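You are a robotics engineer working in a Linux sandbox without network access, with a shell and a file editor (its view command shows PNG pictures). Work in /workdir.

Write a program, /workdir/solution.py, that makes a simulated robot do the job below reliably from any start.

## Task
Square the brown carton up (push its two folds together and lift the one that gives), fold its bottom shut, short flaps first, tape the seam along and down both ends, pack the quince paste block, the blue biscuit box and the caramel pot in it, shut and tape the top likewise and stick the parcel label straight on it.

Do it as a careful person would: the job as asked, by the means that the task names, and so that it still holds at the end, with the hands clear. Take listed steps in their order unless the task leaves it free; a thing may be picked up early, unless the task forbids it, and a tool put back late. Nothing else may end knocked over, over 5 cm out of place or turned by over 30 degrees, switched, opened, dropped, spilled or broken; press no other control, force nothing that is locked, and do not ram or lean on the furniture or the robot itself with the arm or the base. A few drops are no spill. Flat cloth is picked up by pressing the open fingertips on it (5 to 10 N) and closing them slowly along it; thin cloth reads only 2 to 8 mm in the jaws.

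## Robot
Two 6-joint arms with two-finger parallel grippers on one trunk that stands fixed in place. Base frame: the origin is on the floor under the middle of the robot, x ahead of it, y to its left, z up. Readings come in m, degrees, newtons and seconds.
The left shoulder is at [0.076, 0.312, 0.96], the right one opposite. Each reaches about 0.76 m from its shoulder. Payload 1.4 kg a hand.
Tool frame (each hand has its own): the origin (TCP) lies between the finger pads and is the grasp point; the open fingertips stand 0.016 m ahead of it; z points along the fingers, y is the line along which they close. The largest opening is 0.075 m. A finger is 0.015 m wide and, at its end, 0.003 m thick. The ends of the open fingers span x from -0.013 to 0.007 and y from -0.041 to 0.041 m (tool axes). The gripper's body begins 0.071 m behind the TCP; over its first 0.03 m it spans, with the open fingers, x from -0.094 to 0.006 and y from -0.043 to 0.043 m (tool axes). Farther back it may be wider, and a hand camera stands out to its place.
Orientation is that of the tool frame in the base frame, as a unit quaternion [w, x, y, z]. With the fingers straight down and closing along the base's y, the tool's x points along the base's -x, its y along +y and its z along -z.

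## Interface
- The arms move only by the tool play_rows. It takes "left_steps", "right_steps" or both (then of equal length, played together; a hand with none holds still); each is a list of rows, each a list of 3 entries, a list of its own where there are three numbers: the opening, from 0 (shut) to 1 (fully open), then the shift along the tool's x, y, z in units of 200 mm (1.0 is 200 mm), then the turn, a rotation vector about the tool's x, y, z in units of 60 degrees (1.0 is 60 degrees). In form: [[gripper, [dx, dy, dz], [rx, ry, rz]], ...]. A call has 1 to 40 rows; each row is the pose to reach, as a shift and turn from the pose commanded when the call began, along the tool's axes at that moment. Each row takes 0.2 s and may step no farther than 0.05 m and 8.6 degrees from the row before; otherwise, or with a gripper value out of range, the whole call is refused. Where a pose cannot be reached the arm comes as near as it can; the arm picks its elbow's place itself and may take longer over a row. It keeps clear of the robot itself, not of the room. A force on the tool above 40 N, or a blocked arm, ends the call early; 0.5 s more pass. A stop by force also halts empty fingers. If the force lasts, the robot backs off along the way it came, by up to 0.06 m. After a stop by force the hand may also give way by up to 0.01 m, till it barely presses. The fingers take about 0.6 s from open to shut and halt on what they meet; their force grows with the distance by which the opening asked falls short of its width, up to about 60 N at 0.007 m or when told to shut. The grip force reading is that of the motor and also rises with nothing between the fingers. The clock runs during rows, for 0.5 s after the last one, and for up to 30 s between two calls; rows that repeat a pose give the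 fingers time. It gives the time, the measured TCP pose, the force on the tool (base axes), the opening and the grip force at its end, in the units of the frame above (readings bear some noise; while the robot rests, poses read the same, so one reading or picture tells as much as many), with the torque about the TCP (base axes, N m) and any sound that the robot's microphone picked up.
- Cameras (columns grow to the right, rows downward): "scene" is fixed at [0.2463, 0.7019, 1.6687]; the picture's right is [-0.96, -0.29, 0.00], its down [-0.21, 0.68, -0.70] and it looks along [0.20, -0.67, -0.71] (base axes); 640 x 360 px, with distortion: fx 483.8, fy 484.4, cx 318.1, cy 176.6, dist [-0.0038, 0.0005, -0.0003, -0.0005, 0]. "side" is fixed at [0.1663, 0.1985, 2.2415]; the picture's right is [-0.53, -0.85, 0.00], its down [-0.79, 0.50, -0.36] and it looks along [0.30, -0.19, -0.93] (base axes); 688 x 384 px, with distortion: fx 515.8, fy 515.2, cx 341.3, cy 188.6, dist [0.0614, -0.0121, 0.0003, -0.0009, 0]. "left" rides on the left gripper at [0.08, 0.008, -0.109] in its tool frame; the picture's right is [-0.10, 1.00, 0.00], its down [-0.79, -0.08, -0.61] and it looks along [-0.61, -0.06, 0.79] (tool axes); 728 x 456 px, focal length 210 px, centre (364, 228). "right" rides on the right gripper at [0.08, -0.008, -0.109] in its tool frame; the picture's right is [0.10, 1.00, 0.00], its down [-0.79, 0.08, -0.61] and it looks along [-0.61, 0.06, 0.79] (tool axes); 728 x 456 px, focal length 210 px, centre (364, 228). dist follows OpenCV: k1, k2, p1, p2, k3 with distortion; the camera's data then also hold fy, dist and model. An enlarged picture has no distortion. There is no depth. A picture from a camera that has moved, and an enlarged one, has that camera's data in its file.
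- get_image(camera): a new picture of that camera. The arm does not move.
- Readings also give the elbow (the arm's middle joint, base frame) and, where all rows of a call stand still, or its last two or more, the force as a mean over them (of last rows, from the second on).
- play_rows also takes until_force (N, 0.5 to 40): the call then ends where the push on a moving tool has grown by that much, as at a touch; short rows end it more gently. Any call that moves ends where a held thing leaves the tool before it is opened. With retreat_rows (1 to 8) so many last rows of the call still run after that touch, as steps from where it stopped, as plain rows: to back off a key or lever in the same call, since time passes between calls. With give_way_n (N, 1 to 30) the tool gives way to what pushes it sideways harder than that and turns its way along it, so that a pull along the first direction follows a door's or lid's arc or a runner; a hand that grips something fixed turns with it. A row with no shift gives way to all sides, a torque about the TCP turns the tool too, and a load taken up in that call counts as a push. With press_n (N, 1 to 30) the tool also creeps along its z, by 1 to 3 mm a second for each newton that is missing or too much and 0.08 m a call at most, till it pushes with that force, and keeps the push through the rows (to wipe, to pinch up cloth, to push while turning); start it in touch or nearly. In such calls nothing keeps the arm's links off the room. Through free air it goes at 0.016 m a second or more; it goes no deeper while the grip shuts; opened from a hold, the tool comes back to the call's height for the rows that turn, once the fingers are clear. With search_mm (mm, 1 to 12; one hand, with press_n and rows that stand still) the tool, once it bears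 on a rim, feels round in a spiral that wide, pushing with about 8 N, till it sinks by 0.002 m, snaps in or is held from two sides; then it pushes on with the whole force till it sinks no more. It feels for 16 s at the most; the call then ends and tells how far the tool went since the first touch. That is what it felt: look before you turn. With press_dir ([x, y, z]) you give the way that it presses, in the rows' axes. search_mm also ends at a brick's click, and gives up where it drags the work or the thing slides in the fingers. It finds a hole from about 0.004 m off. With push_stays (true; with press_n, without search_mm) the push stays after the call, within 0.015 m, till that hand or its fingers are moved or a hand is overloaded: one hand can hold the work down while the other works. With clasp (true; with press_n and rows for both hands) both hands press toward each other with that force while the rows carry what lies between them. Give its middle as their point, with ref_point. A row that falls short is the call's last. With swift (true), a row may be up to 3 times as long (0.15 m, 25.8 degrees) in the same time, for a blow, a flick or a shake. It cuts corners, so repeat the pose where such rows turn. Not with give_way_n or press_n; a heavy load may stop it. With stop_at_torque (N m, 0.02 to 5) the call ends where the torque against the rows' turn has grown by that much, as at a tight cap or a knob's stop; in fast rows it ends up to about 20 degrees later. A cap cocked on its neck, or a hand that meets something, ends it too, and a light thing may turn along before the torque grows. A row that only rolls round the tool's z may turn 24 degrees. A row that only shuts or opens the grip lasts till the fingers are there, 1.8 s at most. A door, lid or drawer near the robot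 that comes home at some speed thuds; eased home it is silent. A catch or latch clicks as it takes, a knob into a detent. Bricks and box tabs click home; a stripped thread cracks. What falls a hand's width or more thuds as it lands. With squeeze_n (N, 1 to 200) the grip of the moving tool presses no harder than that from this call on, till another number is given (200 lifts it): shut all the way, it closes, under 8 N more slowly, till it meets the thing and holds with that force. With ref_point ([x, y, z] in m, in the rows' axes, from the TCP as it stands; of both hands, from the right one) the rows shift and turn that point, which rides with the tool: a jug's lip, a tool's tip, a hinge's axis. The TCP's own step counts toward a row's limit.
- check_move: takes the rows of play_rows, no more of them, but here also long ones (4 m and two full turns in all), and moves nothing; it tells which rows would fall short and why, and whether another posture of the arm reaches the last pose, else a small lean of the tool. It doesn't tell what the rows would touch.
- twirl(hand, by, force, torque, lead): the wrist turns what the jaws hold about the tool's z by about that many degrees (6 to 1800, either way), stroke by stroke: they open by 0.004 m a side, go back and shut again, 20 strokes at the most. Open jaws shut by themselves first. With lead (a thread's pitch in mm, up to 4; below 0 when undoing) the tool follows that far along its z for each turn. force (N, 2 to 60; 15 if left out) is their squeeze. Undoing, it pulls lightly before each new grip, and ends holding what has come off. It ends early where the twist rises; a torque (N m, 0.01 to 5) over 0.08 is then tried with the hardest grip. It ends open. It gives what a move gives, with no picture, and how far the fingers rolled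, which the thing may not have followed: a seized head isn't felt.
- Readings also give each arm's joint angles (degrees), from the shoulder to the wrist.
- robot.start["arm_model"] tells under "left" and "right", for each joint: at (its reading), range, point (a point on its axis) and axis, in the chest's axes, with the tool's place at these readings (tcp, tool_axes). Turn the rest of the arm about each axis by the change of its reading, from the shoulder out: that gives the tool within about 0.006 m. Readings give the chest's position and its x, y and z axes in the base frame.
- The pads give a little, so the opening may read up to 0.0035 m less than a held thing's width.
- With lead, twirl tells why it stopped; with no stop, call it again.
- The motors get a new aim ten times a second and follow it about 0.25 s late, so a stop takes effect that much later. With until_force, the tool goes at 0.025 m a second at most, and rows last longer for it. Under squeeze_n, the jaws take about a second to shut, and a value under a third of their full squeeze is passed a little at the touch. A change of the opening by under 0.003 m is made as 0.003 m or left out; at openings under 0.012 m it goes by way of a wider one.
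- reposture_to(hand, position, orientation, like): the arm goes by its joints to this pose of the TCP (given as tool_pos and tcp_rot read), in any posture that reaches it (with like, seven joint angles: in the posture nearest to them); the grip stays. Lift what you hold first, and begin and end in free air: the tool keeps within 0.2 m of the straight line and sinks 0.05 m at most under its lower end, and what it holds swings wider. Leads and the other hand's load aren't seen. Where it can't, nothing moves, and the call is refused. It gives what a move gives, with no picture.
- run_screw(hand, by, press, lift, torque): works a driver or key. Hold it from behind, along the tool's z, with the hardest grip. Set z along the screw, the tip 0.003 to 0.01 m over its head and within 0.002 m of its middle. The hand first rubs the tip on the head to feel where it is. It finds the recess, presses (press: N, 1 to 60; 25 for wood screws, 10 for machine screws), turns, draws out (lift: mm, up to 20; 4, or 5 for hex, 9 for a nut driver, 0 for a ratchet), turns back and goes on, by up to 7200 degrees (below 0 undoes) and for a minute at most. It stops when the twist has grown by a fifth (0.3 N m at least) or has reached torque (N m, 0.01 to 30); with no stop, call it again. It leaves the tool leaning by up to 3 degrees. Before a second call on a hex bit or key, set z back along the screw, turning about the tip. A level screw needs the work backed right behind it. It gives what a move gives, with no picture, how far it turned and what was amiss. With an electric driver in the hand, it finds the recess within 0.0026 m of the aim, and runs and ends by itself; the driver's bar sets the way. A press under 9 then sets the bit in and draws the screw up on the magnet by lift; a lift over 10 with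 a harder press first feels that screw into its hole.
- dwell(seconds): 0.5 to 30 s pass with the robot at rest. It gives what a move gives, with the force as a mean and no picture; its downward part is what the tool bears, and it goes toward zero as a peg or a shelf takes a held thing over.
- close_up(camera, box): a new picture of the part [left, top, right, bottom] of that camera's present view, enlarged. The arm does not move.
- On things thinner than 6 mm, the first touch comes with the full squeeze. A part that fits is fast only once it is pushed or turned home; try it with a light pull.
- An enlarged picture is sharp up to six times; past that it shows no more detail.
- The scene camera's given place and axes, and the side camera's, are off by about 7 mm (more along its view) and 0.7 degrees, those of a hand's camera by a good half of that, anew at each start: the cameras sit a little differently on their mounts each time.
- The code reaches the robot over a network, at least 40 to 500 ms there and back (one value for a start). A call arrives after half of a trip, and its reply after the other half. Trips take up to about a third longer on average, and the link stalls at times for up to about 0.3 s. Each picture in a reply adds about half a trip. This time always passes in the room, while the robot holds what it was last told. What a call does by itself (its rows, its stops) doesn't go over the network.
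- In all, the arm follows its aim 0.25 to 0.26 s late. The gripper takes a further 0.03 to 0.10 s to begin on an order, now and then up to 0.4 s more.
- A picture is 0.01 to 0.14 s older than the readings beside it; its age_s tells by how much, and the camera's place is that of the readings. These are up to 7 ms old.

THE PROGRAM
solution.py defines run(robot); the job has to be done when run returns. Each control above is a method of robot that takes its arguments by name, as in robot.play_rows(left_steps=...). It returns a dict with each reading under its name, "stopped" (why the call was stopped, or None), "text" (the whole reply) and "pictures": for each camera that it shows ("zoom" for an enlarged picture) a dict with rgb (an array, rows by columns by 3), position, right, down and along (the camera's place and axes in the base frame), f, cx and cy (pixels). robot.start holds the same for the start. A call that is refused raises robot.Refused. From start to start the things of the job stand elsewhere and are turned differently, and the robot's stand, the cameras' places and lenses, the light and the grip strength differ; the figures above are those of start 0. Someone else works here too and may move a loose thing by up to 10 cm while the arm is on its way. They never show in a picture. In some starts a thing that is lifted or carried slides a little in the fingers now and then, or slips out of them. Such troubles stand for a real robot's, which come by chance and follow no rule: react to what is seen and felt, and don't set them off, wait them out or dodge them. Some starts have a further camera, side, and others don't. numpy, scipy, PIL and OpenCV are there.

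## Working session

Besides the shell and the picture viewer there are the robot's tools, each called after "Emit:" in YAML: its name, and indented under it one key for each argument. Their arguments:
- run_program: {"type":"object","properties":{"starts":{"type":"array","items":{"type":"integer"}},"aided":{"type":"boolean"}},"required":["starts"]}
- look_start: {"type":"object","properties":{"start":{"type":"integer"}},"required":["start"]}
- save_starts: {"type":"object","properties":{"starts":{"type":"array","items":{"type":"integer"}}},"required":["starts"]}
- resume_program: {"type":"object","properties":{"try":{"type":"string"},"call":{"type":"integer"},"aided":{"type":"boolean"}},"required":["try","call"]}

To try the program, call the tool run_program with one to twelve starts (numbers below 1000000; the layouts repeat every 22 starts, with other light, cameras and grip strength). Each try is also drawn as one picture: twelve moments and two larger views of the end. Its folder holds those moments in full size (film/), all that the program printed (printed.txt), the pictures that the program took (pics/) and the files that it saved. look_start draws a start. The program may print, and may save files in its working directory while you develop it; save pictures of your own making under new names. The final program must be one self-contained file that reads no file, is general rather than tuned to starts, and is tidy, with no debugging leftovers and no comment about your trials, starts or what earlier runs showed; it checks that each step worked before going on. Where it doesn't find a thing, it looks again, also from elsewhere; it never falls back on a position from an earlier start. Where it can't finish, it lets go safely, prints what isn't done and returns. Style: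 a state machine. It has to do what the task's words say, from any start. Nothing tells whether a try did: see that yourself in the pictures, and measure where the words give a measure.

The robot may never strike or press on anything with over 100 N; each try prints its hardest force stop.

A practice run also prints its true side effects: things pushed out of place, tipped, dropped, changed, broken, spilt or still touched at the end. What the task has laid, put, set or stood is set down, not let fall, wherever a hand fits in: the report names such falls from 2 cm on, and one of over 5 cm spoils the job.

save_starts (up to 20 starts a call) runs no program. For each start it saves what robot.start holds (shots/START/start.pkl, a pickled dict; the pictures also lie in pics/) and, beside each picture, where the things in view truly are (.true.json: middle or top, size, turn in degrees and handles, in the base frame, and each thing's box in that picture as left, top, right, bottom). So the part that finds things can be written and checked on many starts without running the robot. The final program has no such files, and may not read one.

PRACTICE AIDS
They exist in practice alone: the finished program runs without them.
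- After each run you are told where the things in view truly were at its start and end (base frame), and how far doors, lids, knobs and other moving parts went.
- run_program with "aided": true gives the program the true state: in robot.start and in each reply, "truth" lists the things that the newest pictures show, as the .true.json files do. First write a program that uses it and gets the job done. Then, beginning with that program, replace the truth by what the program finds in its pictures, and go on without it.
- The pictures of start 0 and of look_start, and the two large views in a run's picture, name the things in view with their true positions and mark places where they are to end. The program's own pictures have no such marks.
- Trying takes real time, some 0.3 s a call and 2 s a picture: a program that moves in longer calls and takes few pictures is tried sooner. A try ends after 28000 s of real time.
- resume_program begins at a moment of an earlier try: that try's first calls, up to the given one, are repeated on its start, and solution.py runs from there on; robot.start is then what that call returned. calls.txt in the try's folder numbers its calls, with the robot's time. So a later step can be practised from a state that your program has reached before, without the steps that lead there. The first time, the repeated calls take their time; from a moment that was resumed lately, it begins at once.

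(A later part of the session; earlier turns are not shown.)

```bash
cd /workdir/src; cat a_geometry.py b_rig.py
```

```text
import collections
import itertools
import math
import re

import cv2
import numpy as np
from scipy.optimize import least_squares
from scipy.spatial.transform import Rotation

# ================================================================ geometry
# Lengths are in metres and angles in degrees; a pose is a 4 x 4 matrix.

X, Y, Z = np.eye(3)
HANDS = ("left", "right")


class Trouble(Exception):
    """A step did not have its effect; the state machine looks again and decides."""


def sind(a):
    return math.sin(math.radians(a))


def cosd(a):
    return math.cos(math.radians(a))


def vec(*a):
    return np.array(a, float)


def norm(v):
    return float(np.linalg.norm(v))


def unit(v):
    return np.asarray(v, float) / norm(v)


def cross(a, b):
    return vec(a[1] * b[2] - a[2] * b[1], a[2] * b[0] - a[0] * b[2], a[0] * b[1] - a[1] * b[0])


def spin(v):
    """The rotation matrix of a rotation vector in degrees."""
    return cv2.Rodrigues(np.radians(np.asarray(v, float)))[0]


def rot(axis, degrees):
    return spin(unit(axis) * degrees)


def rotvec(R):
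    return np.degrees(Rotation.from_matrix(R).as_rotvec())


def angle_between(A, B):
    return math.degrees(math.acos(min(1.0, max(-1.0, (np.sum(A[:3, :3] * B[:3, :3]) - 1) / 2))))


def pose(p=(0, 0, 0), R=None):
    T = np.eye(4)
    T[:3, 3] = p
    if R is not None:
        T[:3, :3] = R
    return T


def placed(x, y, z, yaw):
    return pose((x, y, z), rot(Z, yaw))


def inv(T):
    return pose(-T[:3, :3].T @ T[:3, 3], T[:3, :3].T)


def apply(T, p):
    return np.asarray(p, float) @ T[:3, :3].T + T[:3, 3]


def shifted(T, d):
    return pose(T[:3, 3] + d, T[:3, :3])


def turned(T, axis, degrees, about):
    R = rot(axis, degrees)
    return pose(about + R @ (T[:3, 3] - about), R @ T[:3, :3])


def blend(A, B, s):
    return pose(A[:3, 3] + s * (B[:3, 3] - A[:3, 3]), A[:3, :3] @ spin(s * rotvec(A[:3, :3].T @ B[:3, :3])))


def aim(z, x):
    """Tool axes with the fingers along z and the camera's side as near to x as can be."""
    z = unit(z)
    x = unit(x - np.dot(x, z) * z)
    return np.column_stack([x, cross(z, x), z])


def wrap(a, period=360.0):
    return (a + period / 2) % period - period / 2


def heading(v):
    return math.degrees(math.atan2(v[1], v[0]))


def toward(degrees, pitch=0.0):
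    """The direction with this heading, pitched down."""
    return vec(cosd(degrees) * cosd(pitch), sind(degrees) * cosd(pitch), -sind(pitch))


# ================================================================ arm kinematics

LIMITS = np.array([[-148, 173], [-88, 118], [25, 175], [-88, 88], [2, 178], [-118, 118]], float)
UPPER_ARM, FOREARM, WRIST_LINK = 0.264, vec(0.245, 0, 0.06), 0.074
WRIST_IN_TOOL = vec(-0.044, 0, -0.1663)
TOOL_AT_ZERO = np.column_stack([-Z, Y, X])
TIP = vec(0, 0, 0.016)
MOTOR_GIVE = np.degrees(1 / vec(80, 80, 80, 10, 10, 10))   # degrees for a newton metre, seen in the readings
GEAR_GIVE = vec(0.05, 0.05, 0.05, 0.5, 0.5, 0.5)           # the same behind the readings
HAND_MIDDLE, BORNE = vec(-0.03, 0, -0.1), vec(0, 24, 12, 9, 13, 9)


def side_of(hand):
    return 1 if hand == "left" else -1


def arm_base(hand):
    return vec(0.06, 0.3 * side_of(hand), 0.96)


def chain(hand, q):
    """A point on each joint's axis, the axes, and the tool's pose at joint angles q."""
    s = side_of(hand)
    R = spin((0, 0, -s * q[0]))
    across = R[:, 1]
    shoulder = arm_base(hand) + 0.02 * R[:, 0]
    elbow = shoulder + R @ spin((0, q[1], 0)) @ (UPPER_ARM * Z)
    joint = elbow + R @ spin((0, q[1] + q[2] - 90, 0)) @ FOREARM
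    R = R @ spin((0, q[1] + q[2] + q[3] - 90, 0))
    wrist, swing = joint + WRIST_LINK * R[:, 0], s * R[:, 2]
    R = R @ spin((0, 0, s * (q[4] - 90))) @ spin((-s * q[5], 0, 0)) @ TOOL_AT_ZERO
    points = np.array([arm_base(hand), shoulder, elbow, joint, wrist, wrist])
    axes = np.array([-s * Z, across, across, across, swing, -s * R[:, 2]])
    return points, axes, pose(wrist - R @ WRIST_IN_TOOL, R)


def forward(hand, q):
    return chain(hand, q)[2]


def levers(hand, q, point):
    """How a point of the tool moves for a radian of each joint; one row a joint."""
    points, axes, T = chain(hand, q)
    return np.cross(axes, apply(T, point) - points)


def inverse(hand, T):
    """Joint angles for a tool pose; beyond the arm's length the elbow's angle falls below its limit."""
    s = side_of(hand)
    w = apply(T, WRIST_IN_TOOL) - arm_base(hand)
    yaw = heading(w)
    M = spin((0, 0, -yaw)) @ T[:3, :3] @ TOOL_AT_ZERO.T
    pitch = math.atan2(-M[2, 0], M[0, 0])
    swing = math.asin(max(-1.0, min(1.0, M[1, 0])))
    roll = math.atan2(-M[1, 2], M[1, 1])
    r = math.hypot(w[0], w[1]) - 0.02 - WRIST_LINK * math.cos(pitch)
    h = w[2] + WRIST_LINK * math.sin(pitch)
    fore = norm(FOREARM)
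    stretch = (r * r + h * h - UPPER_ARM ** 2 - fore ** 2) / (2 * UPPER_ARM * fore)
    bend = math.acos(max(-1.0, min(1.0, stretch)))
    q2 = math.atan2(r, h) - math.atan2(fore * math.sin(bend), UPPER_ARM + fore * math.cos(bend))
    q3 = bend + math.atan2(FOREARM[2], FOREARM[0])
    q = np.degrees([0, q2, q3, pitch - q2 - q3 + math.pi / 2, s * swing + math.pi / 2, -s * roll])
    q[0], q[3] = -s * yaw, wrap(q[3])
    q[2] -= 100 * max(0.0, stretch - 1)
    return q


def sag(hand, q):
    """How far the arm's weight turns the joints beyond their readings."""
    return -GEAR_GIVE * BORNE * levers(hand, q, HAND_MIDDLE)[:, 2]


def at_point(p, R, point=TIP):
    """The tool pose with these axes that has its given point at p."""
    return pose(np.asarray(p, float) - R @ point, R)


# ================================================================ pictures


class View:
    """A picture with its camera's place; maps between pixels and the base frame."""

    def __init__(self, picture, camera):
        self.camera, self.joints, self.colours = camera, None, None
        self.rgb = np.ascontiguousarray(picture["rgb"])
        axes = np.column_stack([picture["right"], picture["down"], picture["along"]])
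        self.T = self.seat = pose(picture["position"], Rotation.from_matrix(axes).as_matrix())
        self.f = vec(picture["f"], picture.get("fy", picture["f"]))
        self.c = vec(picture["cx"], picture["cy"]) - 0.5
        if picture.get("dist") is not None:
            K = np.array([[self.f[0], 0, self.c[0]], [0, self.f[1], self.c[1]], [0, 0, 1]])
            self.rgb = cv2.undistort(self.rgb, K, np.asarray(picture["dist"], float))

    def project(self, p):
        q = (np.asarray(p, float) - self.T[:3, 3]) @ self.T[:3, :3]
        return q[..., :2] / np.maximum(q[..., 2:], 1e-3) * self.f + self.c

    def bearing(self, uv):
        """Unit rays in the camera's own axes."""
        n = (np.asarray(uv, float) - self.c) / self.f
        n = np.concatenate([n, np.ones(n.shape[:-1] + (1,))], -1)
        return n / np.linalg.norm(n, axis=-1, keepdims=True)

    def on_level(self, uv, z):
        d = self.bearing(uv) @ self.T[:3, :3].T
        return self.T[:3, 3] + d * ((z - self.T[2, 3]) / d[..., 2:])


# ================================================================ moving the arms


class Rig:
    """Both arms, moved by the poses that the hands truly have in the base frame."""

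    def __init__(self, robot):
        self.robot, self.now, self.heard = robot, {}, []
        self.note(robot.start)
        self.cameras = list(robot.start["pictures"])
        self.offset = {h: np.zeros(6) for h in HANDS}           # true joint angles less their readings
        self.shift = {h: np.zeros(3) for h in HANDS}            # true places of the arms' feet less the given ones
        self.mount = {c: np.eye(4) for c in self.cameras}       # corrections of the cameras' places
        self.sent = {h: self.read_pose(h) for h in HANDS}       # the commanded pose, as the robot has it
        self.cmd = dict(self.sent)                              # the same, as a true pose
        self.width = {h: min(0.075, self.opening(h)) for h in HANDS}
        self.load = {h: None for h in HANDS}
        self.astray = set(HANDS)
        self.table_tone = {}

    # ---- readings

    def note(self, reply):
        self.now.update({k: v for k, v in reply.items() if k != "pictures"})
        self.heard += re.findall(r"rip|snap|thud", " ".join(re.findall(r"heard.*", reply["text"])))
        return reply

    def joints(self, hand):
        return np.delete(self.now[hand + "_joint angles"], 2)

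    def opening(self, hand):
        return self.now[hand + "_opening"]

    def read_pose(self, hand):
        return pose(self.now[hand + "_tool_pos"], forward(hand, self.joints(hand))[:3, :3])

    def true_pose(self, hand, q):
        return shifted(forward(hand, q + self.offset[hand] + sag(hand, q)), self.shift[hand])

    def tool(self, hand):
        """Where the hand truly is."""
        q = self.joints(hand)
        strain = np.clip(inverse(hand, self.sent[hand]) - q, -30, 30)
        return self.true_pose(hand, q - strain * GEAR_GIVE / MOTOR_GIVE)

    # ---- from true poses to commands

    def motors(self, hand, T):
        q = inverse(hand, shifted(T, -self.shift[hand]))
        return q - self.offset[hand] - sag(hand, q)

    def room(self, hand, T):
        """Degrees left to the nearest joint limit."""
        q = self.motors(hand, T)
        return float(np.minimum(q - LIMITS[:, 0], LIMITS[:, 1] - q).min())

    def eased(self, hand, T, point=TIP, margin=3.0):
        """The reachable pose that has the point where T has it and is turned least from T."""
        if self.room(hand, T) >= margin:
            return T
        low, high, goal = LIMITS[:, 0] + margin, LIMITS[:, 1] - margin, apply(T, point) - self.shift[hand]
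        start = np.clip(self.motors(hand, T), low + 0.1, high - 0.1)
        error = self.offset[hand] + sag(hand, start)

        def misfit(q):
            S = forward(hand, q + error)
            return np.r_[3000 * (apply(S, point) - goal), 40 * (S - T)[:3, :3].ravel()]
        return self.true_pose(hand, least_squares(misfit, start, bounds=(low, high), xtol=1e-4, ftol=1e-5).x)

    def comfort(self, hand, *poses):
        """The least room at these poses; below three degrees it falls with the turn that makes a pose reachable."""
        return min(max(self.room(hand, T), 3 - 3 * angle_between(T, self.eased(hand, T))) for T in poses)

    def order(self, hand, T, force=None, point=TIP, margin=3.0):
        """The command that makes the soft arm rest at T, bearing its load, while its point pushes with this force."""
        T = self.eased(hand, T, point, margin)
        loads = [l for l in (self.load[hand], None if force is None else (force, point)) if l is not None]
        if not loads:
            return T
        q = self.motors(hand, T)
        q = q + (MOTOR_GIVE + GEAR_GIVE) * sum(levers(hand, q + self.offset[hand], p) @ f for f, p in loads)
        return self.true_pose(hand, np.clip(q, LIMITS[:, 0] + 1, LIMITS[:, 1] - 1))

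    def command(self, hand, T):
        return forward(hand, self.motors(hand, self.eased(hand, T, margin=0.5)))

    # ---- moves

    def play(self, paths, widths=None, carrying=False, **options):
        """Plays a list of poses for each hand, one a row; a stop, a shortfall or the loss of what is carried is trouble."""
        count = max(len(p) for p in paths.values())
        plan = []
        for i in range(count):
            row = {}
            for h, path in paths.items():
                T = path[min(i, len(path) - 1)]
                w = (widths or {}).get(h, self.width[h])
                row[h] = (T, self.command(h, T), w if np.isscalar(w) else w[min(i, len(w) - 1)])
            plan.append(row)
        while plan:
            plan = self.within_steps(plan)
            part = plan[:40]
            rows = {h + "_steps": [self.row(h, *row[h][1:]) for row in part] for h in paths}
            reply = self.note(self.robot.play_rows(**rows, **options))
            stop = reply["stopped"]
            short = [h for h in paths if any(k.startswith(h + " hand out of reach") for k in reply)]
            last = re.search(r"(?:stopped in|arm can:) row (\d+)", reply["text"])
            done = min(int(last.group(1)), len(part)) if last else len(part)
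            for h in paths:
                self.cmd[h], self.sent[h], self.width[h] = part[done - 1][h]
                if stop or h in short:
                    self.sent[h] = self.read_pose(h)
                    self.cmd[h] = self.true_pose(h, self.joints(h))
                    self.astray.add(h)
            if short:
                raise Trouble(f"the {short[0]} hand can't get there")
            if stop and (carrying or "left the tool" not in reply["text"]):
                raise Trouble(stop)
            plan = plan[done - 1 if stop and last else done:]

    def within_steps(self, plan):
        """Adds rows where a step would be too long."""
        at, out = {h: (self.cmd[h], self.sent[h]) for h in plan[0]}, []
        for row in plan:
            n = self.steps({h: at[h][1] for h in row}, {h: row[h][1] for h in row}, 0.049, 8.4)
            out += [{h: (blend(at[h][0], T, k / n), blend(at[h][1], S, k / n), w) for h, (T, S, w) in row.items()} for k in range(1, n)]
            out.append(row)
            at = row
        return out

    def row(self, hand, S, width):
        D = inv(self.sent[hand]) @ S
        return [float(np.clip(width / 0.075, 0, 1)), (D[:3, 3] / 0.2).tolist(), (rotvec(D[:3, :3]) / 60).tolist()]

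    @staticmethod
    def steps(at, to, step, turn):
        return max(1, math.ceil(max(max(norm(to[h][:3, 3] - at[h][:3, 3]) / step, angle_between(at[h], to[h]) / turn) for h in to)))

    def go(self, *stages, step=0.03, turn=7.0, widths=None, **options):
        """Moves in straight lines through stages, each {hand: pose}, with "width": {hand: w} to work the jaws along."""
        hands = [h for h in HANDS if any(h in stage for stage in stages)]
        at, width = {h: self.cmd[h] for h in hands}, {h: (widths or {}).get(h, self.width[h]) for h in hands}
        paths, jaws = {h: [] for h in hands}, {h: [] for h in hands}
        for stage in stages:
            to = {h: stage.get(h, at[h]) for h in hands}
            n = self.steps(at, to, step, turn)
            for h in hands:
                w = stage.get("width", {}).get(h, width[h])
                paths[h] += [blend(at[h], to[h], k / n) for k in range(1, n + 1)]
                jaws[h] += list(np.linspace(width[h], w, n + 1)[1:])
                width[h] = w
            at = to
        self.play(paths, jaws, **options)

    def move(self, hand, *poses, width=None, **options):
        self.go(*({hand: T} for T in poses), widths=None if width is None else {hand: width}, **options)

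    def swing(self, hand, targets, step=0.04, turn=7.5):
        """Rows that go by the joints from the commanded pose through the targets."""
        path, a = [], self.motors(hand, self.cmd[hand])
        for B in targets:
            b, share = self.motors(hand, self.eased(hand, B, margin=0.5)), np.linspace(0, 1, 21)
            fine = [self.true_pose(hand, a + (b - a) * s) for s in share]
            cost = np.cumsum([0] + [max(norm(P[:3, 3] - Q[:3, 3]) / step, angle_between(P, Q) / turn) for P, Q in zip(fine, fine[1:])])
            marks = np.linspace(0, cost[-1], max(1, math.ceil(cost[-1])) + 1)[1:]
            path += [self.true_pose(hand, a + (b - a) * s) for s in np.interp(marks, cost, share)]
            a = b
        return path

    def travel(self, widths=None, carrying=False, **ways):
        """Moves the named hands through free air, by their joints, to a pose or through a list of them."""
        for h in self.astray & set(ways):
            self.sync(h)
        self.play({h: self.swing(h, w if isinstance(w, list) else [w]) for h, w in ways.items()}, widths, carrying)

    def sync(self, hand):
        """An absolute move to where the hand is meant to be, after which the commanded pose is known again."""
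        q = np.clip(self.motors(hand, self.cmd[hand]), LIMITS[:, 0] + 2, LIMITS[:, 1] - 2)
        S = forward(hand, q)
        x, y, z, w = Rotation.from_matrix(S[:3, :3]).as_quat()
        try:
            self.note(self.robot.reposture_to(hand=hand, position=S[:3, 3].tolist(), orientation=[w, x, y, z], like=np.insert(q, 2, 0).tolist()))
        except self.robot.Refused:
            return
        self.sent[hand], self.cmd[hand] = S, self.true_pose(hand, q)
        self.astray.discard(hand)

    def settle(self, point=TIP, within=0.002, **goals):
        """Adds to the command what the joints' friction has left undone."""
        for _ in range(3):
            off = {h: apply(T, point) - apply(self.tool(h), point) for h, T in goals.items()}
            stage = {h: shifted(self.cmd[h], d) for h, d in off.items() if within < norm(d) < 0.025}
            if not stage:
                break
            self.go(stage)

    def jaws(self, squeeze=None, rows=2, **widths):
        self.play({h: [self.cmd[h]] * rows for h in widths}, widths, **({"squeeze_n": squeeze} if squeeze else {}))

    def wait(self, seconds):
        self.note(self.robot.dwell(seconds=seconds))

    # ---- pictures

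    def view(self, reply, camera, name):
        view = View(reply["pictures"][name], camera)
        if camera in HANDS:
            view.joints = self.joints(camera)
            view.seat = inv(forward(camera, view.joints)) @ view.T
        view.T = (self.tool(camera) if camera in HANDS else np.eye(4)) @ self.mount[camera] @ view.seat
        view.colours, self.table_tone[camera] = colours_of(view, self.table_tone.get(camera) if name == "zoom" else None)
        return view

    def look(self, camera):
        return self.view(self.note(self.robot.get_image(camera=camera)), camera, camera)

    def zoom(self, whole, point, radius):
        """An enlarged picture of the part of a view that shows a ball."""
        height, width = whole.colours.shape
        half = min(0.5, radius / norm(point - whole.T[:3, 3]) * whole.f[1] / height) * vec(width, height)
        middle = np.clip(whole.project(point), half, vec(width, height) - half)
        reply = self.robot.close_up(camera=whole.camera, box=[*(middle - half).tolist(), *(middle + half).tolist()])
        return self.view(self.note(reply), whole.camera, "zoom")
```

```bash
cd /workdir/src; cat c_models.py d_vision.py
```

```text
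# ================================================================ the things

TABLE = 0.74
OTHER, TOP, CARDBOARD, WHITE, DARK, RED, BLUE, AMBER, UNSEEN = range(9)   # colours; TOP is the table's


def on_table(x):
    return placed(x[0], x[1], TABLE, x[2])


def prism(outline, low, high):
    return np.array([(x, y, z) for z in (low, high) for x, y in outline])


def oblong(length, width, x=0.0, y=0.0):
    return [(x + a * length / 2, y + b * width / 2) for a, b in ((1, 1), (-1, 1), (-1, -1), (1, -1))]


def disc(radius, x=0.0, y=0.0):
    return [(x + radius * cosd(a), y + radius * sind(a)) for a in range(0, 360, 18)]


class Kind:
    """What a thing looks like: convex bodies over its place on the table, its colours, and the one that tells it."""

    def __init__(self, bodies, colours, telling, period, around=(TOP,)):
        self.bodies, self.colours, self.telling, self.period, self.around = bodies, colours, telling, period, around
        self.size = np.ptp(np.concatenate(bodies), axis=0)

    def at(self, T):
        return [apply(T, body) for body in self.bodies], self.colours, self.around


QUINCE, BISCUITS, POT, GUN, LABEL, FLAT = "quince paste block", "biscuit box", "caramel pot", "tape gun", "label", "flat carton"
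GOODS = (QUINCE, BISCUITS, POT)
KINDS = {
    QUINCE: Kind([prism(oblong(0.099, 0.051), 0.001, 0.035)], (RED, WHITE, CARDBOARD), RED, 180),
    BISCUITS: Kind([prism(oblong(0.110, 0.050), 0, 0.042)], (BLUE, WHITE), BLUE, 180),
    POT: Kind([prism(disc(0.0262), 0, 0.048)], (WHITE, AMBER, CARDBOARD, RED, OTHER), WHITE, 10),
    GUN: Kind([prism(oblong(0.125, 0.022, -0.091, -0.017), 0.014, 0.044), prism(disc(0.055, 0.0325, 0.0075), 0.004, 0.054)], (RED, AMBER), RED, 360),
    LABEL: Kind([prism(oblong(0.114, 0.076), 0.0748, 0.075)], (WHITE,), WHITE, 180, (TOP, DARK)),
}

# The carton's frame lies in the middle of the squared tube: x from bottom to top, y from the right wall
# to the left one, z from the front wall, which lies on the table at first, to the back wall.

LONG, SHORT, HIGH, CARD = 0.21, 0.14, 0.101, 0.0035
FLAP, SLOT = 0.071, 0.004
WALLS = ("front", "left", "back", "right")
FLAPS = [(wall, end) for end in ("bottom", "top") for wall in WALLS]
BOX_CORNERS = np.array(list(itertools.product((-0.5, 0.5), repeat=3)))


def wall_frame(wall, square=90.0):
    """Middle of a wall's inner face, its direction round the tube, its outward normal and its length."""
    up, foot = vec(0, -cosd(square), sind(square)), vec(0, 0, -SHORT / 2)
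    if wall in ("front", "back"):
        return (foot, Y, -Z, LONG) if wall == "front" else (foot + SHORT * up, Y, Z, LONG)
    s = 1 if wall == "left" else -1
    return foot + s * LONG / 2 * Y + SHORT / 2 * up, up, s * vec(0, sind(square), cosd(square)), SHORT


def flap_frame(wall, end, angle, square=90.0):
    """Middle of a flap's hinge, the hinge's direction, the way to its edge, its outer normal and its width."""
    middle, along, out, length = wall_frame(wall, square)
    axis = X if end == "top" else -X
    hinge = middle + out * CARD / 2 + axis * (HIGH / 2 - (0 if length == LONG else 0.004))
    c, s = cosd(angle), sind(angle)
    return hinge, along, c * axis - s * out, c * out + s * axis, length - 2 * SLOT


def panels(T, square, flaps):
    """The corners of the four walls and the eight flaps."""
    boards = []
    for wall in WALLS:
        middle, along, out, length = wall_frame(wall, square)
        boards.append(middle + out * CARD / 2 + BOX_CORNERS @ [length * along, (HIGH - (0 if length == LONG else 0.008)) * X, CARD * out])
    for wall, end in FLAPS:
        hinge, along, way, normal, width = flap_frame(wall, end, flaps.get((wall, end), 0.0), square)
        boards.append(hinge + way * FLAP / 2 + BOX_CORNERS @ [width * along, FLAP * way, CARD * normal])
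    return list(apply(T, np.array(boards)))


FLAT_TO_TUBE = pose((0, SHORT / 2, SHORT / 2 + CARD))
KINDS[FLAT] = Kind(panels(FLAT_TO_TUBE, 2.0, {}), (CARDBOARD,), CARDBOARD, 180)


def lying(x):
    """The boards of the tube that lies at (x, y, yaw) with its corner at an angle."""
    return panels(on_table(x) @ FLAT_TO_TUBE, x[3], {})


def rim_frame(x, legs):
    """The middle of the standing carton's rim, with x along the seam; with legs it stands on open flaps."""
    return placed(x[0], x[1], TABLE + HIGH + (FLAP if legs else CARD / 2), x[2])


def standing(x, legs):
    """The boards of the carton that stands at (x, y, heading), then its corner's angle and its four upper flaps'."""
    tube = pose((cosd(x[3]) * SHORT / 2, 0, -HIGH / 2), np.column_stack([Z, X, Y]))
    flaps = {(wall, "top"): angle for wall, angle in zip(WALLS, x[4:])}
    flaps.update({(wall, "bottom"): 0.0 if legs else 90.0 for wall in WALLS})
    return panels(rim_frame(x, legs) @ tube, x[3], flaps)


# The gun's own frame lies in the middle of the roller: x from the handle to the roller, y toward the blade.

ROLLER = 0.012
GUN_ON_TABLE = pose((0.1415, -0.0505, 0.029))
GUN_GRIP = pose((-0.2, 0.0335, 0), aim(rot(Y, -28) @ -Z, -X))
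HANDLE_END = np.array([vec(-0.274, 0.0325, 0) + np.multiply(corner, vec(0.0185, 0.006, 0.013) + 0.0054 * unit(way))
                       for corner in itertools.product((-1, 1), repeat=3) for way in itertools.product((0, 1), repeat=3) if any(way)])


def gun_at(x, z, rise):
    """The gun upright over the seam, in the rim frame; its handle rises from the way to the near end."""
    handle = sind(rise) * Z - cosd(rise) * X
    return pose((x, 0, z), np.column_stack([-handle, cross(Y, handle), -Y]))



# ---- clearances


def hand_balls(width):
    """The gripper and its camera as balls (x, y, z, radius) in the tool frame."""
    balls = []
    for z in (0.013, 0.005, -0.006, -0.02, -0.038, -0.06):
        depth = (TIP[2] - z) / 0.087
        r = 0.002 + 0.009 * depth
        for x in np.linspace(0.006 - r, r - 0.011 - 0.081 * depth, 2 + int(4 * depth)):
            balls += [(x, s * (width / 2 + r), z, r) for s in (-1, 1)]
    balls += [(x, y, -0.087, 0.017) for x in np.linspace(-0.08, -0.008, 4) for y in (-0.03, 0, 0.03)]
    balls += [(x, 0, -0.12, 0.007) for x in np.linspace(0, 0.06, 5)]
    return np.array(balls + [(-0.044, 0, -0.125, 0.034), (-0.044, 0, -0.166, 0.04), (0.08, 0, -0.112, 0.016)])


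OPEN_HAND, SHUT_HAND = hand_balls(0.075), hand_balls(0.0)
CARTON_BALLS = vec(*[(x, y, z, 0.004) for x in np.linspace(-LONG / 2, LONG / 2, 13) for y in np.linspace(-SHORT / 2, SHORT / 2, 9)
                     for z in (-0.028, -0.098) if abs(x) == LONG / 2 or abs(y) == SHORT / 2])


def block(T, middle, size):
    """An obstacle: the map into its own frame and its half sizes."""
    return inv(T @ pose(middle)), vec(*size) / 2


TABLE_TOP = block(np.eye(4), (0, 0, TABLE - 0.1), (3, 3, 0.2))
ROBOT_BODY = block(np.eye(4), (0, 0, 0.44), (0.33, 1.2, 0.88))


def clearance(T, balls, blocks):
    """The least gap between the balls of a thing at T and the blocks."""
    gaps = [1.0]
    for into, half in blocks:
        d = np.abs(apply(into @ T, balls[:, :3])) - half
        gaps.append((np.linalg.norm(np.maximum(d, 0), axis=1) + np.minimum(d.max(1), 0) - balls[:, 3]).min())
    return min(gaps)

# ================================================================ seeing


def colours_of(view, table=None):
    """Names the colour of each pixel, judged against the table's; returns that too."""
    log = np.log(cv2.GaussianBlur(view.rgb.astype(np.float32), (0, 0), 0.7) + 6)
    tone = np.dstack([log[..., 0] - log[..., 2], log[..., 0] - log[..., 1], log.mean(2)])
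    lit = tone[::3, ::3][tone[::3, ::3, 2] > 3.6]
    if table is None and len(lit):
        table = np.median(lit[lit[:, 0] < np.percentile(lit[:, 0], 4) + 0.12], axis=0)
    warm, red, light = np.moveaxis(tone - table, 2, 0)
    bare = np.float32((np.abs(warm) < 0.1) & (light > -1.1))[::4, ::4]
    shade = cv2.GaussianBlur(bare * light[::4, ::4], (0, 0), 8) / (cv2.GaussianBlur(bare, (0, 0), 8) + 0.02)
    shade = np.minimum(cv2.resize(shade, light.shape[::-1]), 0)
    colours = np.select(
        [red > 0.5 + 0.28 * warm, (warm > 1.12) & (red < 0.5 * warm), (warm > 0.56) & (red < 0.51 * warm), warm > 0.56,
         warm < -0.2, (warm > 0.12) & (light > 0.08 + 1.2 * shade), warm < 0.12 - 0.17 * np.clip(light, -0.7, 0)],
        [RED, AMBER, CARDBOARD, OTHER, BLUE, WHITE, TOP], DARK).astype(np.uint8)
    colours[light < -1.25] = DARK
    return colours, table


def colour_at(view, uv):
    uv = np.asarray(uv, np.float32)
    return cv2.remap(view.colours, uv[..., 0], uv[..., 1], cv2.INTER_NEAREST, borderValue=UNSEEN)


def among(found, colours):
    table = np.zeros(UNSEEN + 1, bool)
    table[list(colours)] = True
    return table[found]


def outline(view, T, bodies, spacing=5.0):
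    """Points on the bodies' common outline as (corner, corner, share between them), their pixels and outward normals."""
    corners = np.concatenate(bodies)
    local = apply(inv(T), corners)
    if local[:, 2].min() < 0.015:
        return None
    uv = local[:, :2] / local[:, 2:] * view.f + view.c
    height, width = view.colours.shape
    cover, edges, first = np.zeros((height, width), np.uint8), [], 0
    for body in bodies:
        hull = first + cv2.convexHull(uv[first:first + len(body)].astype(np.float32), returnPoints=False).ravel()
        cv2.fillConvexPoly(cover, np.int32(np.clip(uv[hull], -2e4, 2e4) * 8), 1, shift=3)
        edges.append(np.column_stack([hull, np.roll(hull, -1)]))
        first += len(body)
    edges = np.concatenate(edges)
    run = uv[edges[:, 1]] - uv[edges[:, 0]]
    length = np.linalg.norm(run, axis=1) + 1e-9
    count = np.minimum(np.round(length / spacing), 80).astype(int)
    which = np.repeat(np.arange(len(edges)), count)
    share = (np.arange(len(which)) - np.repeat(np.cumsum(count) - count, count) + 0.5) / count[which]
    a, b = edges[which].T
    points = local[a] + share[:, None] * (local[b] - local[a])
    at, normal = points[:, :2] / points[:, 2:] * view.f + view.c, (run[:, ::-1] * (1, -1) / length[:, None])[which]
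    beside = np.int32(np.round(at + 2.5 * normal))
    free = (beside > 3).all(1) & (beside < (width - 4, height - 4)).all(1)
    free[free] = cover[beside[free, 1], beside[free, 0]] == 0
    return (a[free], b[free], share[free], at[free], normal[free]) if free.any() else None


def edge_near(view, at, normal, radius, inner, outer):
    """How far along each normal the colour changes from inner to outer (nan if it doesn't), and where it speaks against an edge."""
    reach = np.arange(-radius - 3, radius + 4)
    line = (at[:, None] + reach[:, None] * normal[:, None]).astype(np.float32)
    found = colour_at(view, line)
    inside, outside = among(found, inner), among(found, outer)
    tone = cv2.remap(view.rgb, line[..., 0], line[..., 1], cv2.INTER_LINEAR).astype(np.float32)
    change = np.linalg.norm(tone[:, 2:] - tone[:, :-2], axis=2)
    gate = (inside[:, :-6] | inside[:, 1:-5]) & (outside[:, 6:] | outside[:, 5:-1])
    best = np.argmax(gate * change[:, 2:-2] / (1 + np.abs(reach[3:-3]) / radius), axis=1)
    rows = np.arange(len(at))
    before, peak, after = (change[rows, best + k] for k in (1, 2, 3))
    shift = best - radius + np.clip((after - before) / np.maximum(2 * (2 * peak - before - after), 1e-3), -1, 1)
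    middle = radius + 3
    against = (found[:, middle - 3] == TOP) & (found[:, middle + 3] == TOP) | inside[:, middle - 3] & inside[:, middle + 3]
    return np.where(gate[rows, best], shift, np.nan), against


def fit(views, model, start, spread, radii=(12, 6, 3, 3), places=None, likely=None):
    """The parameters that lay the model's outlines on the pictures' edges.

    model(x) lists things as (bodies, own colours, colours around); places(x), if given, the cameras' poses.
    Also returns, for each thing, how many outline points agree with the pictures and how many speak against them."""
    x, spread = np.array(start, float), np.asarray(spread, float)
    places = places or (lambda x: [view.T for view in views])
    f, c = np.array([view.f for view in views]), np.array([view.c for view in views])
    for radius in radii:
        marks, first, things, cameras = [], 0, model(x), places(x)
        votes = np.zeros((len(things), 2))
        for k, (bodies, inner, outer) in enumerate(things):
            for i, view in enumerate(views):
                points = outline(view, cameras[i], bodies)
                if points:
                    a, b, share, at, normal = points
                    shift, against = edge_near(view, at, normal, radius, inner, outer)
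                    agree = np.abs(shift) < 2
                    votes[k] += agree.sum(), (against & ~agree).sum()
                    marks.append(np.column_stack([a + first, b + first, np.full(len(a), i), share, at + shift[:, None] * normal, normal]))
            first += sum(map(len, bodies))
        marks = np.concatenate(marks or [np.zeros((0, 8))])
        marks = marks[~np.isnan(marks[:, 4])]
        if len(marks) < 8:
            break
        a, b, i = marks[:, :3].astype(int).T

        def misfit(x):
            corners, T = np.concatenate([body for thing in model(x) for body in thing[0]]), np.array(places(x))[i]
            local = np.einsum("nji,nj->ni", T[:, :3, :3], corners[a] + marks[:, 3:4] * (corners[b] - corners[a]) - T[:, :3, 3])
            return ((local[:, :2] / local[:, 2:] * f[i] + c[i] - marks[:, 4:6]) * marks[:, 6:]).sum(1)

        off = misfit(x)
        slope = np.column_stack([(misfit(x + 0.01 * spread * e) - off) / 0.01 for e in np.eye(len(x))])
        step, hold = np.zeros(len(x)), 2.0 * radius
        for scale in np.geomspace(radius, radius / 5, 8):
            weight = 1 / (1 + ((off + slope @ step) / scale) ** 2)
            step = np.linalg.solve(slope.T * weight @ slope + hold * np.eye(len(x)), -slope.T @ (weight * off) - hold * (x - (start if likely is None else likely)) / spread)
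        x = x + step * spread
    return x, votes


# ---- top views

CELL = 0.004
GRID = np.dstack(np.meshgrid(np.arange(0.2, 1.0, CELL), np.arange(-0.9, 0.62, CELL), indexing="ij"))


def top_view(views, z):
    """For each colour, the share of the views that show it at each cell of a level; hands in the way don't count."""
    points = np.dstack([GRID, np.full(GRID.shape[:2], z)])
    counts = np.zeros((UNSEEN + 1,) + GRID.shape[:2], np.float32)
    for view in views:
        found = colour_at(view, view.project(points))
        counts += found == np.arange(UNSEEN + 1)[:, None, None]
    return counts / (counts[:UNSEEN].sum(0) - 0.7 * counts[DARK] + 0.3)


def stamp(kind, yaw, grown=0):
    half = int(np.abs(np.concatenate(kind.bodies)[:, :2]).max() * 1.3 / CELL) + 8
    mask = np.zeros((2 * half + 1, 2 * half + 1), np.uint8)
    for body in kind.bodies:
        cv2.fillConvexPoly(mask, cv2.convexHull(np.int32(((body @ rot(Z, yaw).T)[:, 1::-1] / CELL + half) * 8)), 1, shift=3)
    return cv2.dilate(mask, np.ones((2 * grown + 1,) * 2, np.uint8)).astype(np.float32)


def candidates(views, kind, count=3):
    """The likeliest places of a thing on the table, as (x, y, yaw)."""
    high = np.concatenate(kind.bodies)[:, 2].max()
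    low, top = top_view(views, TABLE + max(0.008, high - 0.036)), top_view(views, TABLE + high - 0.003)
    own = top[list(kind.colours)].sum(0)
    inside = own + low[kind.telling] + top[WHITE] * (WHITE in kind.colours)
    scores, yaws = [], np.arange(0, kind.period, 10.0) - kind.period // 20 * 10
    for yaw in yaws:
        core = stamp(kind, yaw)
        ring = stamp(kind, yaw, 5) - stamp(kind, yaw, 2)
        scores.append(cv2.filter2D(inside, -1, core / core.sum()) - 1.5 * cv2.filter2D(own, -1, ring / ring.sum()))
    turn, score, found = np.argmax(scores, axis=0), np.max(scores, axis=0), []
    for _ in range(count):
        cell = np.unravel_index(np.argmax(score), score.shape)
        found.append(vec(*GRID[cell], yaws[turn[cell]]))
        score[np.linalg.norm(GRID - GRID[cell], axis=2) < 0.04] = -9
    return found
```

```bash
cd /workdir/src; cat e_survey.py f_scene.py g_goods.py
```

```text
def agreement(votes):
    return votes[0] / (votes[0] + votes[1] + 12.0)


def refine(views, name, guess, radii=(12, 6, 3, 3)):
    """A thing's place near a guess, and how well the pictures agree with it."""
    kind = KINDS[name]
    x, votes = fit(views, lambda x: [kind.at(on_table(x))], guess, (0.02, 0.02, 15 if kind.period > 10 else 1e-3), radii)
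    return x, agreement(votes[0]), votes[0][0]


def find(views, name, taken=()):
    """A thing's place as (x, y, yaw), or None."""
    tries = [refine(views, name, guess) for guess in candidates(views, KINDS[name], 4)]
    tries = [t for t in tries if all(norm(t[0][:2] - other[:2]) > 0.04 for other in taken)]
    x, share, _ = max(tries, key=lambda t: t[1], default=(None, 0, 0))
    return x if share > 0.6 else None


# ================================================================ calibration
# The joints stand some degrees off their readings. Things of known size, seen from several
# postures, fit all pictures only with the right offsets, which gives these and the cameras' true places.

POSTURES = np.array([(-3, -12, 104, 57, 81, -15), (29, -7, 110, 59, 90, -56), (40, -12, 134, 26, 128, 45), (14, 38, 63, 64, 89, -20),
                     (9, 27, 62, 55, 72, 35), (-13, 40, 48, 70, 55, -35), (-30, -2, 110, 60, 52, 20), (-3, -8, 89, 51, 68, -75),
                     (7, -28, 102, 61, 80, -5), (25, 5, 80, 62, 105, 70)], float)


class Calibration:
    """Fits the joints' offsets, the arms' feet and the cameras' mounts to a set of views."""

    def __init__(self, views):
        self.views = views
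        self.cameras = sorted({view.camera for view in views})
        self.sagged = [None if view.joints is None else view.joints + sag(view.camera, view.joints) for view in views]
        self.seat = {view.camera: view.seat for view in views}
        self.spread = np.concatenate([vec(0.7, 0.5, 0.6, 3, 2.5, 2.5)] * 2 + [vec(15, 8, 6, 15, 8, 6)] +
                                     [vec(2, 2, 3.5, 0.25, 0.25, 0.25) * (1 if c in HANDS else 1.7) for c in self.cameras])
        self.x = np.zeros(len(self.spread))

    def unpack(self, x):
        x = x[:len(self.spread)].reshape(-1, 6)
        mount = {c: self.seat[c] @ pose(d[:3] / 1000, spin(d[3:])) @ inv(self.seat[c]) for c, d in zip(self.cameras, x[3:])}
        return dict(zip(HANDS, x[:2])), dict(zip(HANDS, x[2].reshape(2, 3) / 1000)), mount

    def places(self, x):
        offset, shift, mount = self.unpack(x)
        return [(np.eye(4) if q is None else shifted(forward(v.camera, q + offset[v.camera]), shift[v.camera])) @ mount[v.camera] @ v.seat
                for v, q in zip(self.views, self.sagged)]

    def improve(self, things, radii):
        """Refits everything to the things, {name: place}; returns their new places and the agreement."""
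        n = len(self.spread)

        def model(x):
            return [KINDS[name].at(on_table(p)) for name, p in zip(things, x[n:].reshape(-1, 3))]
        spread = np.concatenate([self.spread] + [(0.05, 0.05, 10 if KINDS[name].period > 10 else 1e-3) for name in things])
        x, votes = fit(self.views, model, np.concatenate([self.x, *things.values()]), spread, radii, self.places, np.r_[np.zeros(n), np.ravel(list(things.values()))])
        self.x = x[:n]
        for view, T in zip(self.views, self.places(x)):
            view.T = T
        return dict(zip(things, x[n:].reshape(-1, 3))), agreement(votes.sum(0))



def calibrate(rig, postures):
    """Looks round from the postures and corrects the rig; returns the views and the places of the things in them."""
    views = []
    for i, q in enumerate(postures):
        rig.travel({h: 0 for h in HANDS}, **{h: rig.true_pose(h, q) for h in HANDS})
        views += [rig.look(camera) for camera in rig.cameras if camera in HANDS or i % 6 == 0]
    for guess in candidates([view for view in views if view.joints is None], KINDS[FLAT]):
        calibration = Calibration(views)
        places, share = calibration.improve({FLAT: guess}, (40, 30, 20, 10, 5, 3))
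        if share > 0.7:
            break
    else:
        raise Trouble("the flat carton is not to be seen")
    for name in (LABEL, GUN, BISCUITS, QUINCE, POT):
        place = find(views, name, places.values())
        if place is not None:
            places[name] = place
    places, _ = calibration.improve(places, (6, 3, 3))
    rig.offset, rig.shift, rig.mount = calibration.unpack(calibration.x)
    rig.cmd = {h: rig.true_pose(h, inverse(h, rig.sent[h])) for h in HANDS}
    return views, places


# ================================================================ what is known of the table

HOME = {"left": vec(-8, -20, 109, 57, 63, -14), "right": vec(-24, -24, 104, 63, 58, -30)}
UPRIGHT, ONE_FOLDED, FOLDED, SHUT = (0, 0, 0, 0), (50, 86, 0, 86), (50, 86, 50, 86), (90, 90, 90, 90)


class Scene:
    """The places of the things and the carton's state, as last seen."""

    def __init__(self, rig):
        self.rig, self.places, self.overview, self.edges = rig, {}, None, None
        self.tube = None                      # the lying carton: x, y, yaw, corner
        self.box, self.legs = None, True      # the standing one: x, y, heading, corner, four flaps
        self.gun_home = None                  # where the gun belongs, while it is away

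    def survey(self, postures):
        views, self.places = calibrate(self.rig, postures)
        self.overview = next(view for view in views if view.camera == "scene")
        flat = self.places.pop(FLAT)
        self.tube = vec(flat[0], flat[1], wrap(flat[2], 180), 2.0)
        bare = cv2.morphologyEx(np.uint8(top_view(views, TABLE)[TOP] > 0.5), cv2.MORPH_OPEN, np.ones((5, 5)))
        _, parts, sizes, _ = cv2.connectedComponentsWithStats(bare)
        cells = GRID[parts == 1 + np.argmax(sizes[1:, cv2.CC_STAT_AREA])]
        self.edges = cv2.convexHull(cells.astype(np.float32))

    def support(self, point):
        """How far a point lies inside the table's edge."""
        return cv2.pointPolygonTest(self.edges, (float(point[0]), float(point[1])), True)

    def home(self, *hands):
        self.rig.travel(**{h: self.rig.true_pose(h, HOME[h]) for h in hands or HANDS})

    def views(self, point, radius, hands=HANDS):
        return [self.rig.zoom(self.overview, point, radius)] + [self.rig.look(h) for h in hands]

    # ---- loose things

    def see(self, name, views):
        """Updates a thing's place from the views; tells whether it was found."""
        others = [place for other, place in self.places.items() if other != name]
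        place, share = refine(views, name, self.places[name])[:2] if name in self.places else (None, 0)
        if share < 0.55:
            place = find(views, name, others)
        if place is not None:
            self.places[name] = place
        return place is not None

    def confirm(self, name, hand):
        """Makes sure, while the hand is on its way to it, that a thing is where it was seen."""
        known = self.places[name]
        if not self.see(name, self.views(on_table(known)[:3, 3] + 0.05 * Z, 0.18, [hand])):
            self.seek(name)
        elif norm((self.places[name] - known)[:2]) < 0.012:
            print('   confirm', name, fm((self.places[name] - known) * (1000, 1000, 1)))
            self.places[name] = known
            return
        raise Trouble(f"the {name} has moved")

    def seek(self, name):
        """Looks for a thing with all cameras, from one posture after another."""
        self.home()
        views = []
        for q in [None, *POSTURES[[6, 0, 3, 5, 4]]]:
            if q is not None:
                self.rig.travel(**{h: self.rig.true_pose(h, q) for h in HANDS})
            views += [self.rig.look(camera) for camera in self.rig.cameras]
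            if self.see(name, views):
                return self.home()
        self.home()
        raise Trouble(f"the {name} is not to be seen")

    def obstacles(self, but=None):
        blocks = []
        for name, place in self.places.items():
            T, corners = on_table(place), np.concatenate(KINDS[name].bodies)
            if name == LABEL:
                T = on_table((*place[:2], wrap(place[2], 180)))
                blocks.append(block(T, (0.026, 0, 0.037), (0.122, 0.12, 0.075)))
            if name != but:
                blocks.append(block(T, (corners.min(0) + corners.max(0)) / 2, KINDS[name].size))
        return blocks

    # ---- the carton

    def fit_carton(self, views, expected):
        """The lying tube's or the standing carton's values near the expected ones, and how well the pictures agree."""
        if len(expected) == 4:
            x, votes = fit(views, lambda x: [(lying(x), (CARDBOARD,), (TOP,))], expected, (0.025, 0.025, 9, 10), (30, 15, 8, 4, 3))
        else:
            x, votes = fit(views, lambda x: [(standing(x, self.legs), (CARDBOARD,), (TOP, WHITE))], expected,
                           (0.02, 0.02, 8, 3, 8, 8, 8, 8), (30, 15, 8, 4, 3))
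        return x, agreement(votes[0])

    def carton_views(self, hands=HANDS, wider=0.0):
        if self.box is None:
            return self.views(apply(on_table(self.tube), (0, 0, 0.05)), 0.22 + wider, hands)
        return self.views(self.rim()[:3, 3] - 0.04 * Z, 0.19 + wider, hands)

    def find_carton(self):
        """Sees where the carton is and how far it is folded; returns the views."""
        known = self.tube if self.box is None else self.box
        shapes = [known] + ([vec(*known[:3], corner) for corner in (2, 45, 90)] if self.box is None else
                            [vec(*known[:4], *flaps) for flaps in (UPRIGHT, (0, 50, 0, 50), ONE_FOLDED, FOLDED, SHUT)])
        self.home()
        views = self.carton_views()
        for attempt, posture in enumerate([None, None, *POSTURES[[8, 1, 4]]]):
            if posture is not None:
                self.rig.travel(**{h: self.rig.true_pose(h, posture) for h in HANDS})
            if attempt:
                views = self.carton_views(wider=0.13) + views[1:]
            moves = itertools.product(*[np.arange(-0.12, 0.13, 0.04)] * 2, (-25, 0, 25)) if attempt else [(0, 0, 0)]
            fits = [(*self.fit_carton(views[:3], shape + np.pad(move, (0, len(shape) - 3))), shape is known) for move in moves for shape in shapes]
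            x, share = self.fit_carton(views, max(fits, key=lambda f: f[1] + 0.04 * f[2])[0])
            if share > (0.7 if attempt else 0.85):
                self.tube, self.box = (x, None) if self.box is None else (None, x)
                self.share = share, attempt
                if posture is not None:
                    self.home()
                return views
        raise Trouble("the carton is not to be seen")

    def confirm_carton(self, hands):
        """Makes sure, while these hands are on their way to it, that the carton is where it was seen."""
        known = self.tube if self.box is None else self.box
        seen, share = self.fit_carton(self.carton_views(hands), known)
        print('   confirm', fm((seen - known)[:3] * (1000, 1000, 1)), '%.2f' % share)
        if norm((seen - known)[:2]) > 0.012 or abs(seen[2] - known[2]) > 6:
            raise Trouble("the carton has moved")

    def rim(self):
        return rim_frame(self.box, self.legs)


# ================================================================ handling the goods

PACKING_TILT = {QUINCE: 0, BISCUITS: 0, POT: -30}
CARRYING_TILTS = (-50, -42, -30, -15, 0, 15, 30)
GOODS_SQUEEZE = 12


def goods_grip(name, tilt):
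    """The left hand's pose over a thing's place: it closes across the thing and leans along it."""
    return at_point((0, 0, KINDS[name].size[2] - 0.024), rot(Y, -tilt) @ aim(-Z, X))


def footprint(name):
    """A thing's outline as balls."""
    length, width, height = KINDS[name].size
    if name == POT:
        return vec((0, 0, height / 2, width / 2))
    return vec(*[(x, y, height / 2, 0.003) for x in np.linspace(-1, 1, 7) * length / 2 for y in np.linspace(-1, 1, 3) * width / 2])


def open_carton(W):
    """The carton with flared short flaps as obstacles."""
    return [block(W, (0, 0, -0.015), (LONG + 0.01, SHORT + 0.01, HIGH + FLAP)), block(W, (0, 0, 0.045), (LONG + 0.09, SHORT, 0.04))]


def grasps(rig, name, place, tilts, blocks):
    """The ways to take a thing, best first, as (its frame, grip)."""
    ways = []
    for yaw in np.arange(0, 360, 15) if name == POT else (place[2], place[2] + 180):
        for tilt in tilts:
            S, G = on_table((*place[:2], yaw)), goods_grip(name, tilt)
            room = rig.room("left", S @ G)
            if room > 3:
                gap = min(clearance(shifted(S @ G, up * Z), OPEN_HAND, blocks + [TABLE_TOP]) for up in (0, 0.02, 0.05))
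                if gap > 0.004:
                    ways.append((min(room, 15) + 1000 * min(gap, 0.02) - abs(tilt) / 5, S, G))
    return [way[1:] for way in sorted(ways, key=lambda way: -way[0])]


def packing_spot(scene):
    """Where the carton stands, with its seam from right to left, to be packed and to have its short flaps folded."""
    return vec(max(0.425, 0.532 - scene.support((0.45, 0))), 0.01, 90)


def opening_spot(scene):
    """Where the flat carton has room for a hand at either fold."""
    return vec(np.clip(scene.places[LABEL][0] - 0.2, 0.42, 0.47), max(-0.11, scene.places[GUN][1] + 0.335), 0, 2)


def out_of_way(scene, name, place, margin=0.0):
    balls = footprint(name)
    return (apply(on_table(place), balls[:, :3])[:, 1] - balls[:, 3]).min() > opening_spot(scene)[1] + 0.275 + margin


def ready(scene, name, place):
    """Whether a thing can be taken from there as it has to be held for packing."""
    blocks = scene.obstacles(name) + open_carton(rim_frame(packing_spot(scene), False))
    return bool(grasps(scene.rig, name, place, [PACKING_TILT[name]], blocks))


def free_spot(scene, name, G, for_packing):
    """Where a thing held with this grip can be set down beside the work area, or None."""
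    blocks, here = scene.obstacles(name), scene.places[name]
    if scene.box is not None:
        blocks += open_carton(scene.rim())
    roomy = scene.support((0.5, 0.33)) > 0.03
    outward = -1 if name == POT and roomy else 1
    spots = [vec(x, y, yaw) for x in np.arange(0.28, 0.73, 0.01) for y in np.arange(0.2, 0.46, 0.015) if scene.support((x, y)) > 0.028
             for yaw in range(-90, 270, 30)]
    for spot in sorted(spots, key=lambda s: 2 * abs(s[1] - 0.33) - outward * s[0] + 0.1 * norm(s[:2] - here[:2]) + 0.08 * abs(sind(s[2]))):
        S = on_table(spot)
        if (out_of_way(scene, name, spot, 0.008) and clearance(S, footprint(name), blocks) > (0.028 if roomy else 0.016)
                and scene.rig.room("left", S @ G) > 4 and clearance(S @ G, OPEN_HAND, blocks) > 0.008
                and (not for_packing or ready(scene, name, spot))):
            return spot
    return None


def hover(scene, hand, name, choose, width):
    """Brings the open hand over a thing, following it if it has moved; returns the thing's frame and the grip."""
    rig = scene.rig
    for _ in range(4):
        way = choose(scene.places[name])
        if way is None:
            raise Trouble(f"the {name} can't be taken where it is")
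        S, G = way
        rig.travel({hand: width}, **{hand: [rig.eased(hand, shifted(S @ G, up * Z)) for up in (0.16, 0.11)]})
        for up, allowed in ((0.11, 0.02), (0.045, 0.006)):
            before = scene.places[name]
            if up < 0.1:
                above = rig.eased(hand, shifted(S @ G, up * Z))
                rig.move(hand, above)
                rig.settle(**{hand: above})
            found = scene.see(name, [rig.look(hand)])
            moved = scene.places[name] - before
            if not found or norm(moved[:2]) > allowed:
                rig.move(hand, rig.eased(hand, shifted(S @ G, 0.15 * Z)))
                if not found:
                    scene.seek(name)
                break
            S = on_table((*scene.places[name][:2], heading(S[:3, 0]) + (0 if name == POT else wrap(moved[2], 180))))
        else:
            return S, G
    raise Trouble(f"the {name} doesn't stay in its place")


def take(scene, hand, name, choose, thickness, squeeze):
    rig = scene.rig
    S, G = hover(scene, hand, name, choose, min(0.075, thickness + 0.035))
    rig.move(hand, rig.eased(hand, shifted(S @ G, 0.025 * Z)), S @ G, step=0.015)
    rig.settle(within=0.003, **{hand: S @ G})
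    rig.jaws(squeeze, **{hand: 0})
    if not -0.006 < rig.opening(hand) - thickness < 0.005:
        raise Trouble(f"the {name} is not in the jaws")
    return S, G


def set_aside(scene, name, for_packing):
    """Carries a thing, as low as the others allow, to a free spot; tells whether it had a way to do so."""
    rig, plan = scene.rig, {}

    def choose(place):
        blocks = scene.obstacles(name) + (open_carton(scene.rim()) if scene.box is not None else [])
        for S, G in grasps(rig, name, place, CARRYING_TILTS, blocks)[:5]:
            plan["spot"] = free_spot(scene, name, G, for_packing)
            if plan["spot"] is not None:
                return S, G
        return None
    if choose(scene.places[name]) is None:
        return False
    S, G = take(scene, "left", name, choose, KINDS[name].size[1], GOODS_SQUEEZE)
    E = on_table(plan["spot"])
    turn = rig.motors("left", E @ G)[5] - rig.motors("left", S @ G)[5]
    about = min((wrap(plan["spot"][2] - heading(S[:3, 0])) + k for k in (-360, 0, 360)), key=lambda a: abs(a - turn))
    way = [placed(*(S[:3, 3] + s * (E[:3, 3] - S[:3, 3])), heading(S[:3, 0]) + s * about) for s in np.linspace(0, 1, 9)]
    free = min(min(clearance(T, footprint(name), scene.obstacles(name)), clearance(T @ G, OPEN_HAND, scene.obstacles(name))) for T in way[1:])
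    lift = 0.02 if free > 0.012 else 0.065
    rig.move("left", *[rig.eased("left", shifted(T @ G, lift * Z)) for T in way], carrying=True)
    rig.settle(left=shifted(E @ G, lift * Z))
    rig.move("left", shifted(rig.cmd["left"], -(lift + 0.002) * Z), step=0.015)
    rig.jaws(left=0.075)
    rig.move("left", shifted(E @ G, 0.04 * Z), rig.eased("left", shifted(E @ G, 0.12 * Z)))
    scene.places[name] = plan["spot"]
    if not scene.see(name, [rig.look("left")]):
        scene.seek(name)
    return True


def draw_near(scene, name):
    """Drags a thing that is too far to be taken toward the left shoulder, with the fingertips on its top."""
    rig, place = scene.rig, scene.places[name]
    top = vec(*place[:2], TABLE + KINDS[name].size[2])
    out = unit((top - arm_base("left")) * (1, 1, 0))
    R = aim(out - 2 * Z, -Z)
    way = [at_point(top + d * out, R) for d in np.linspace(0.003, -0.1, 6)]
    above = rig.eased("left", shifted(way[0], 0.03 * Z))
    rig.travel({"left": 0.025}, left=[rig.eased("left", shifted(way[2], 0.14 * Z)), above])
    rig.settle(left=above)
    rig.move("left", rig.eased("left", way[0]), *[rig.order("left", T, -4 * Z - min(k, 1) * 3 * out) for k, T in enumerate(way)], step=0.012)
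    rig.move("left", rig.eased("left", shifted(way[-1], 0.1 * Z)))
    scene.places[name] = place - 0.09 * out
    if not scene.see(name, [rig.look("left")]):
        scene.seek(name)


def clear_table(scene):
    """Sets the goods beside the work area; where there is room, so that they can be taken for packing."""
    for _ in range(10):
        todo = sorted(GOODS, key=lambda name: -scene.places[name][1])
        waiting = [name for name in todo if not out_of_way(scene, name, scene.places[name])]
        if not waiting:
            return
        if any(set_aside(scene, name, True) for name in waiting) or any(set_aside(scene, name, False) for name in waiting):
            continue
        far = max(waiting, key=lambda name: norm(scene.places[name][:2] - arm_base("left")[:2]))
        if norm(scene.places[far][:2] - arm_base("left")[:2]) > 0.45:
            draw_near(scene, far)
        elif not any(set_aside(scene, name, False) for name in todo[::-1] if name not in waiting):
            break
    raise Trouble("the goods are still in the way")
```

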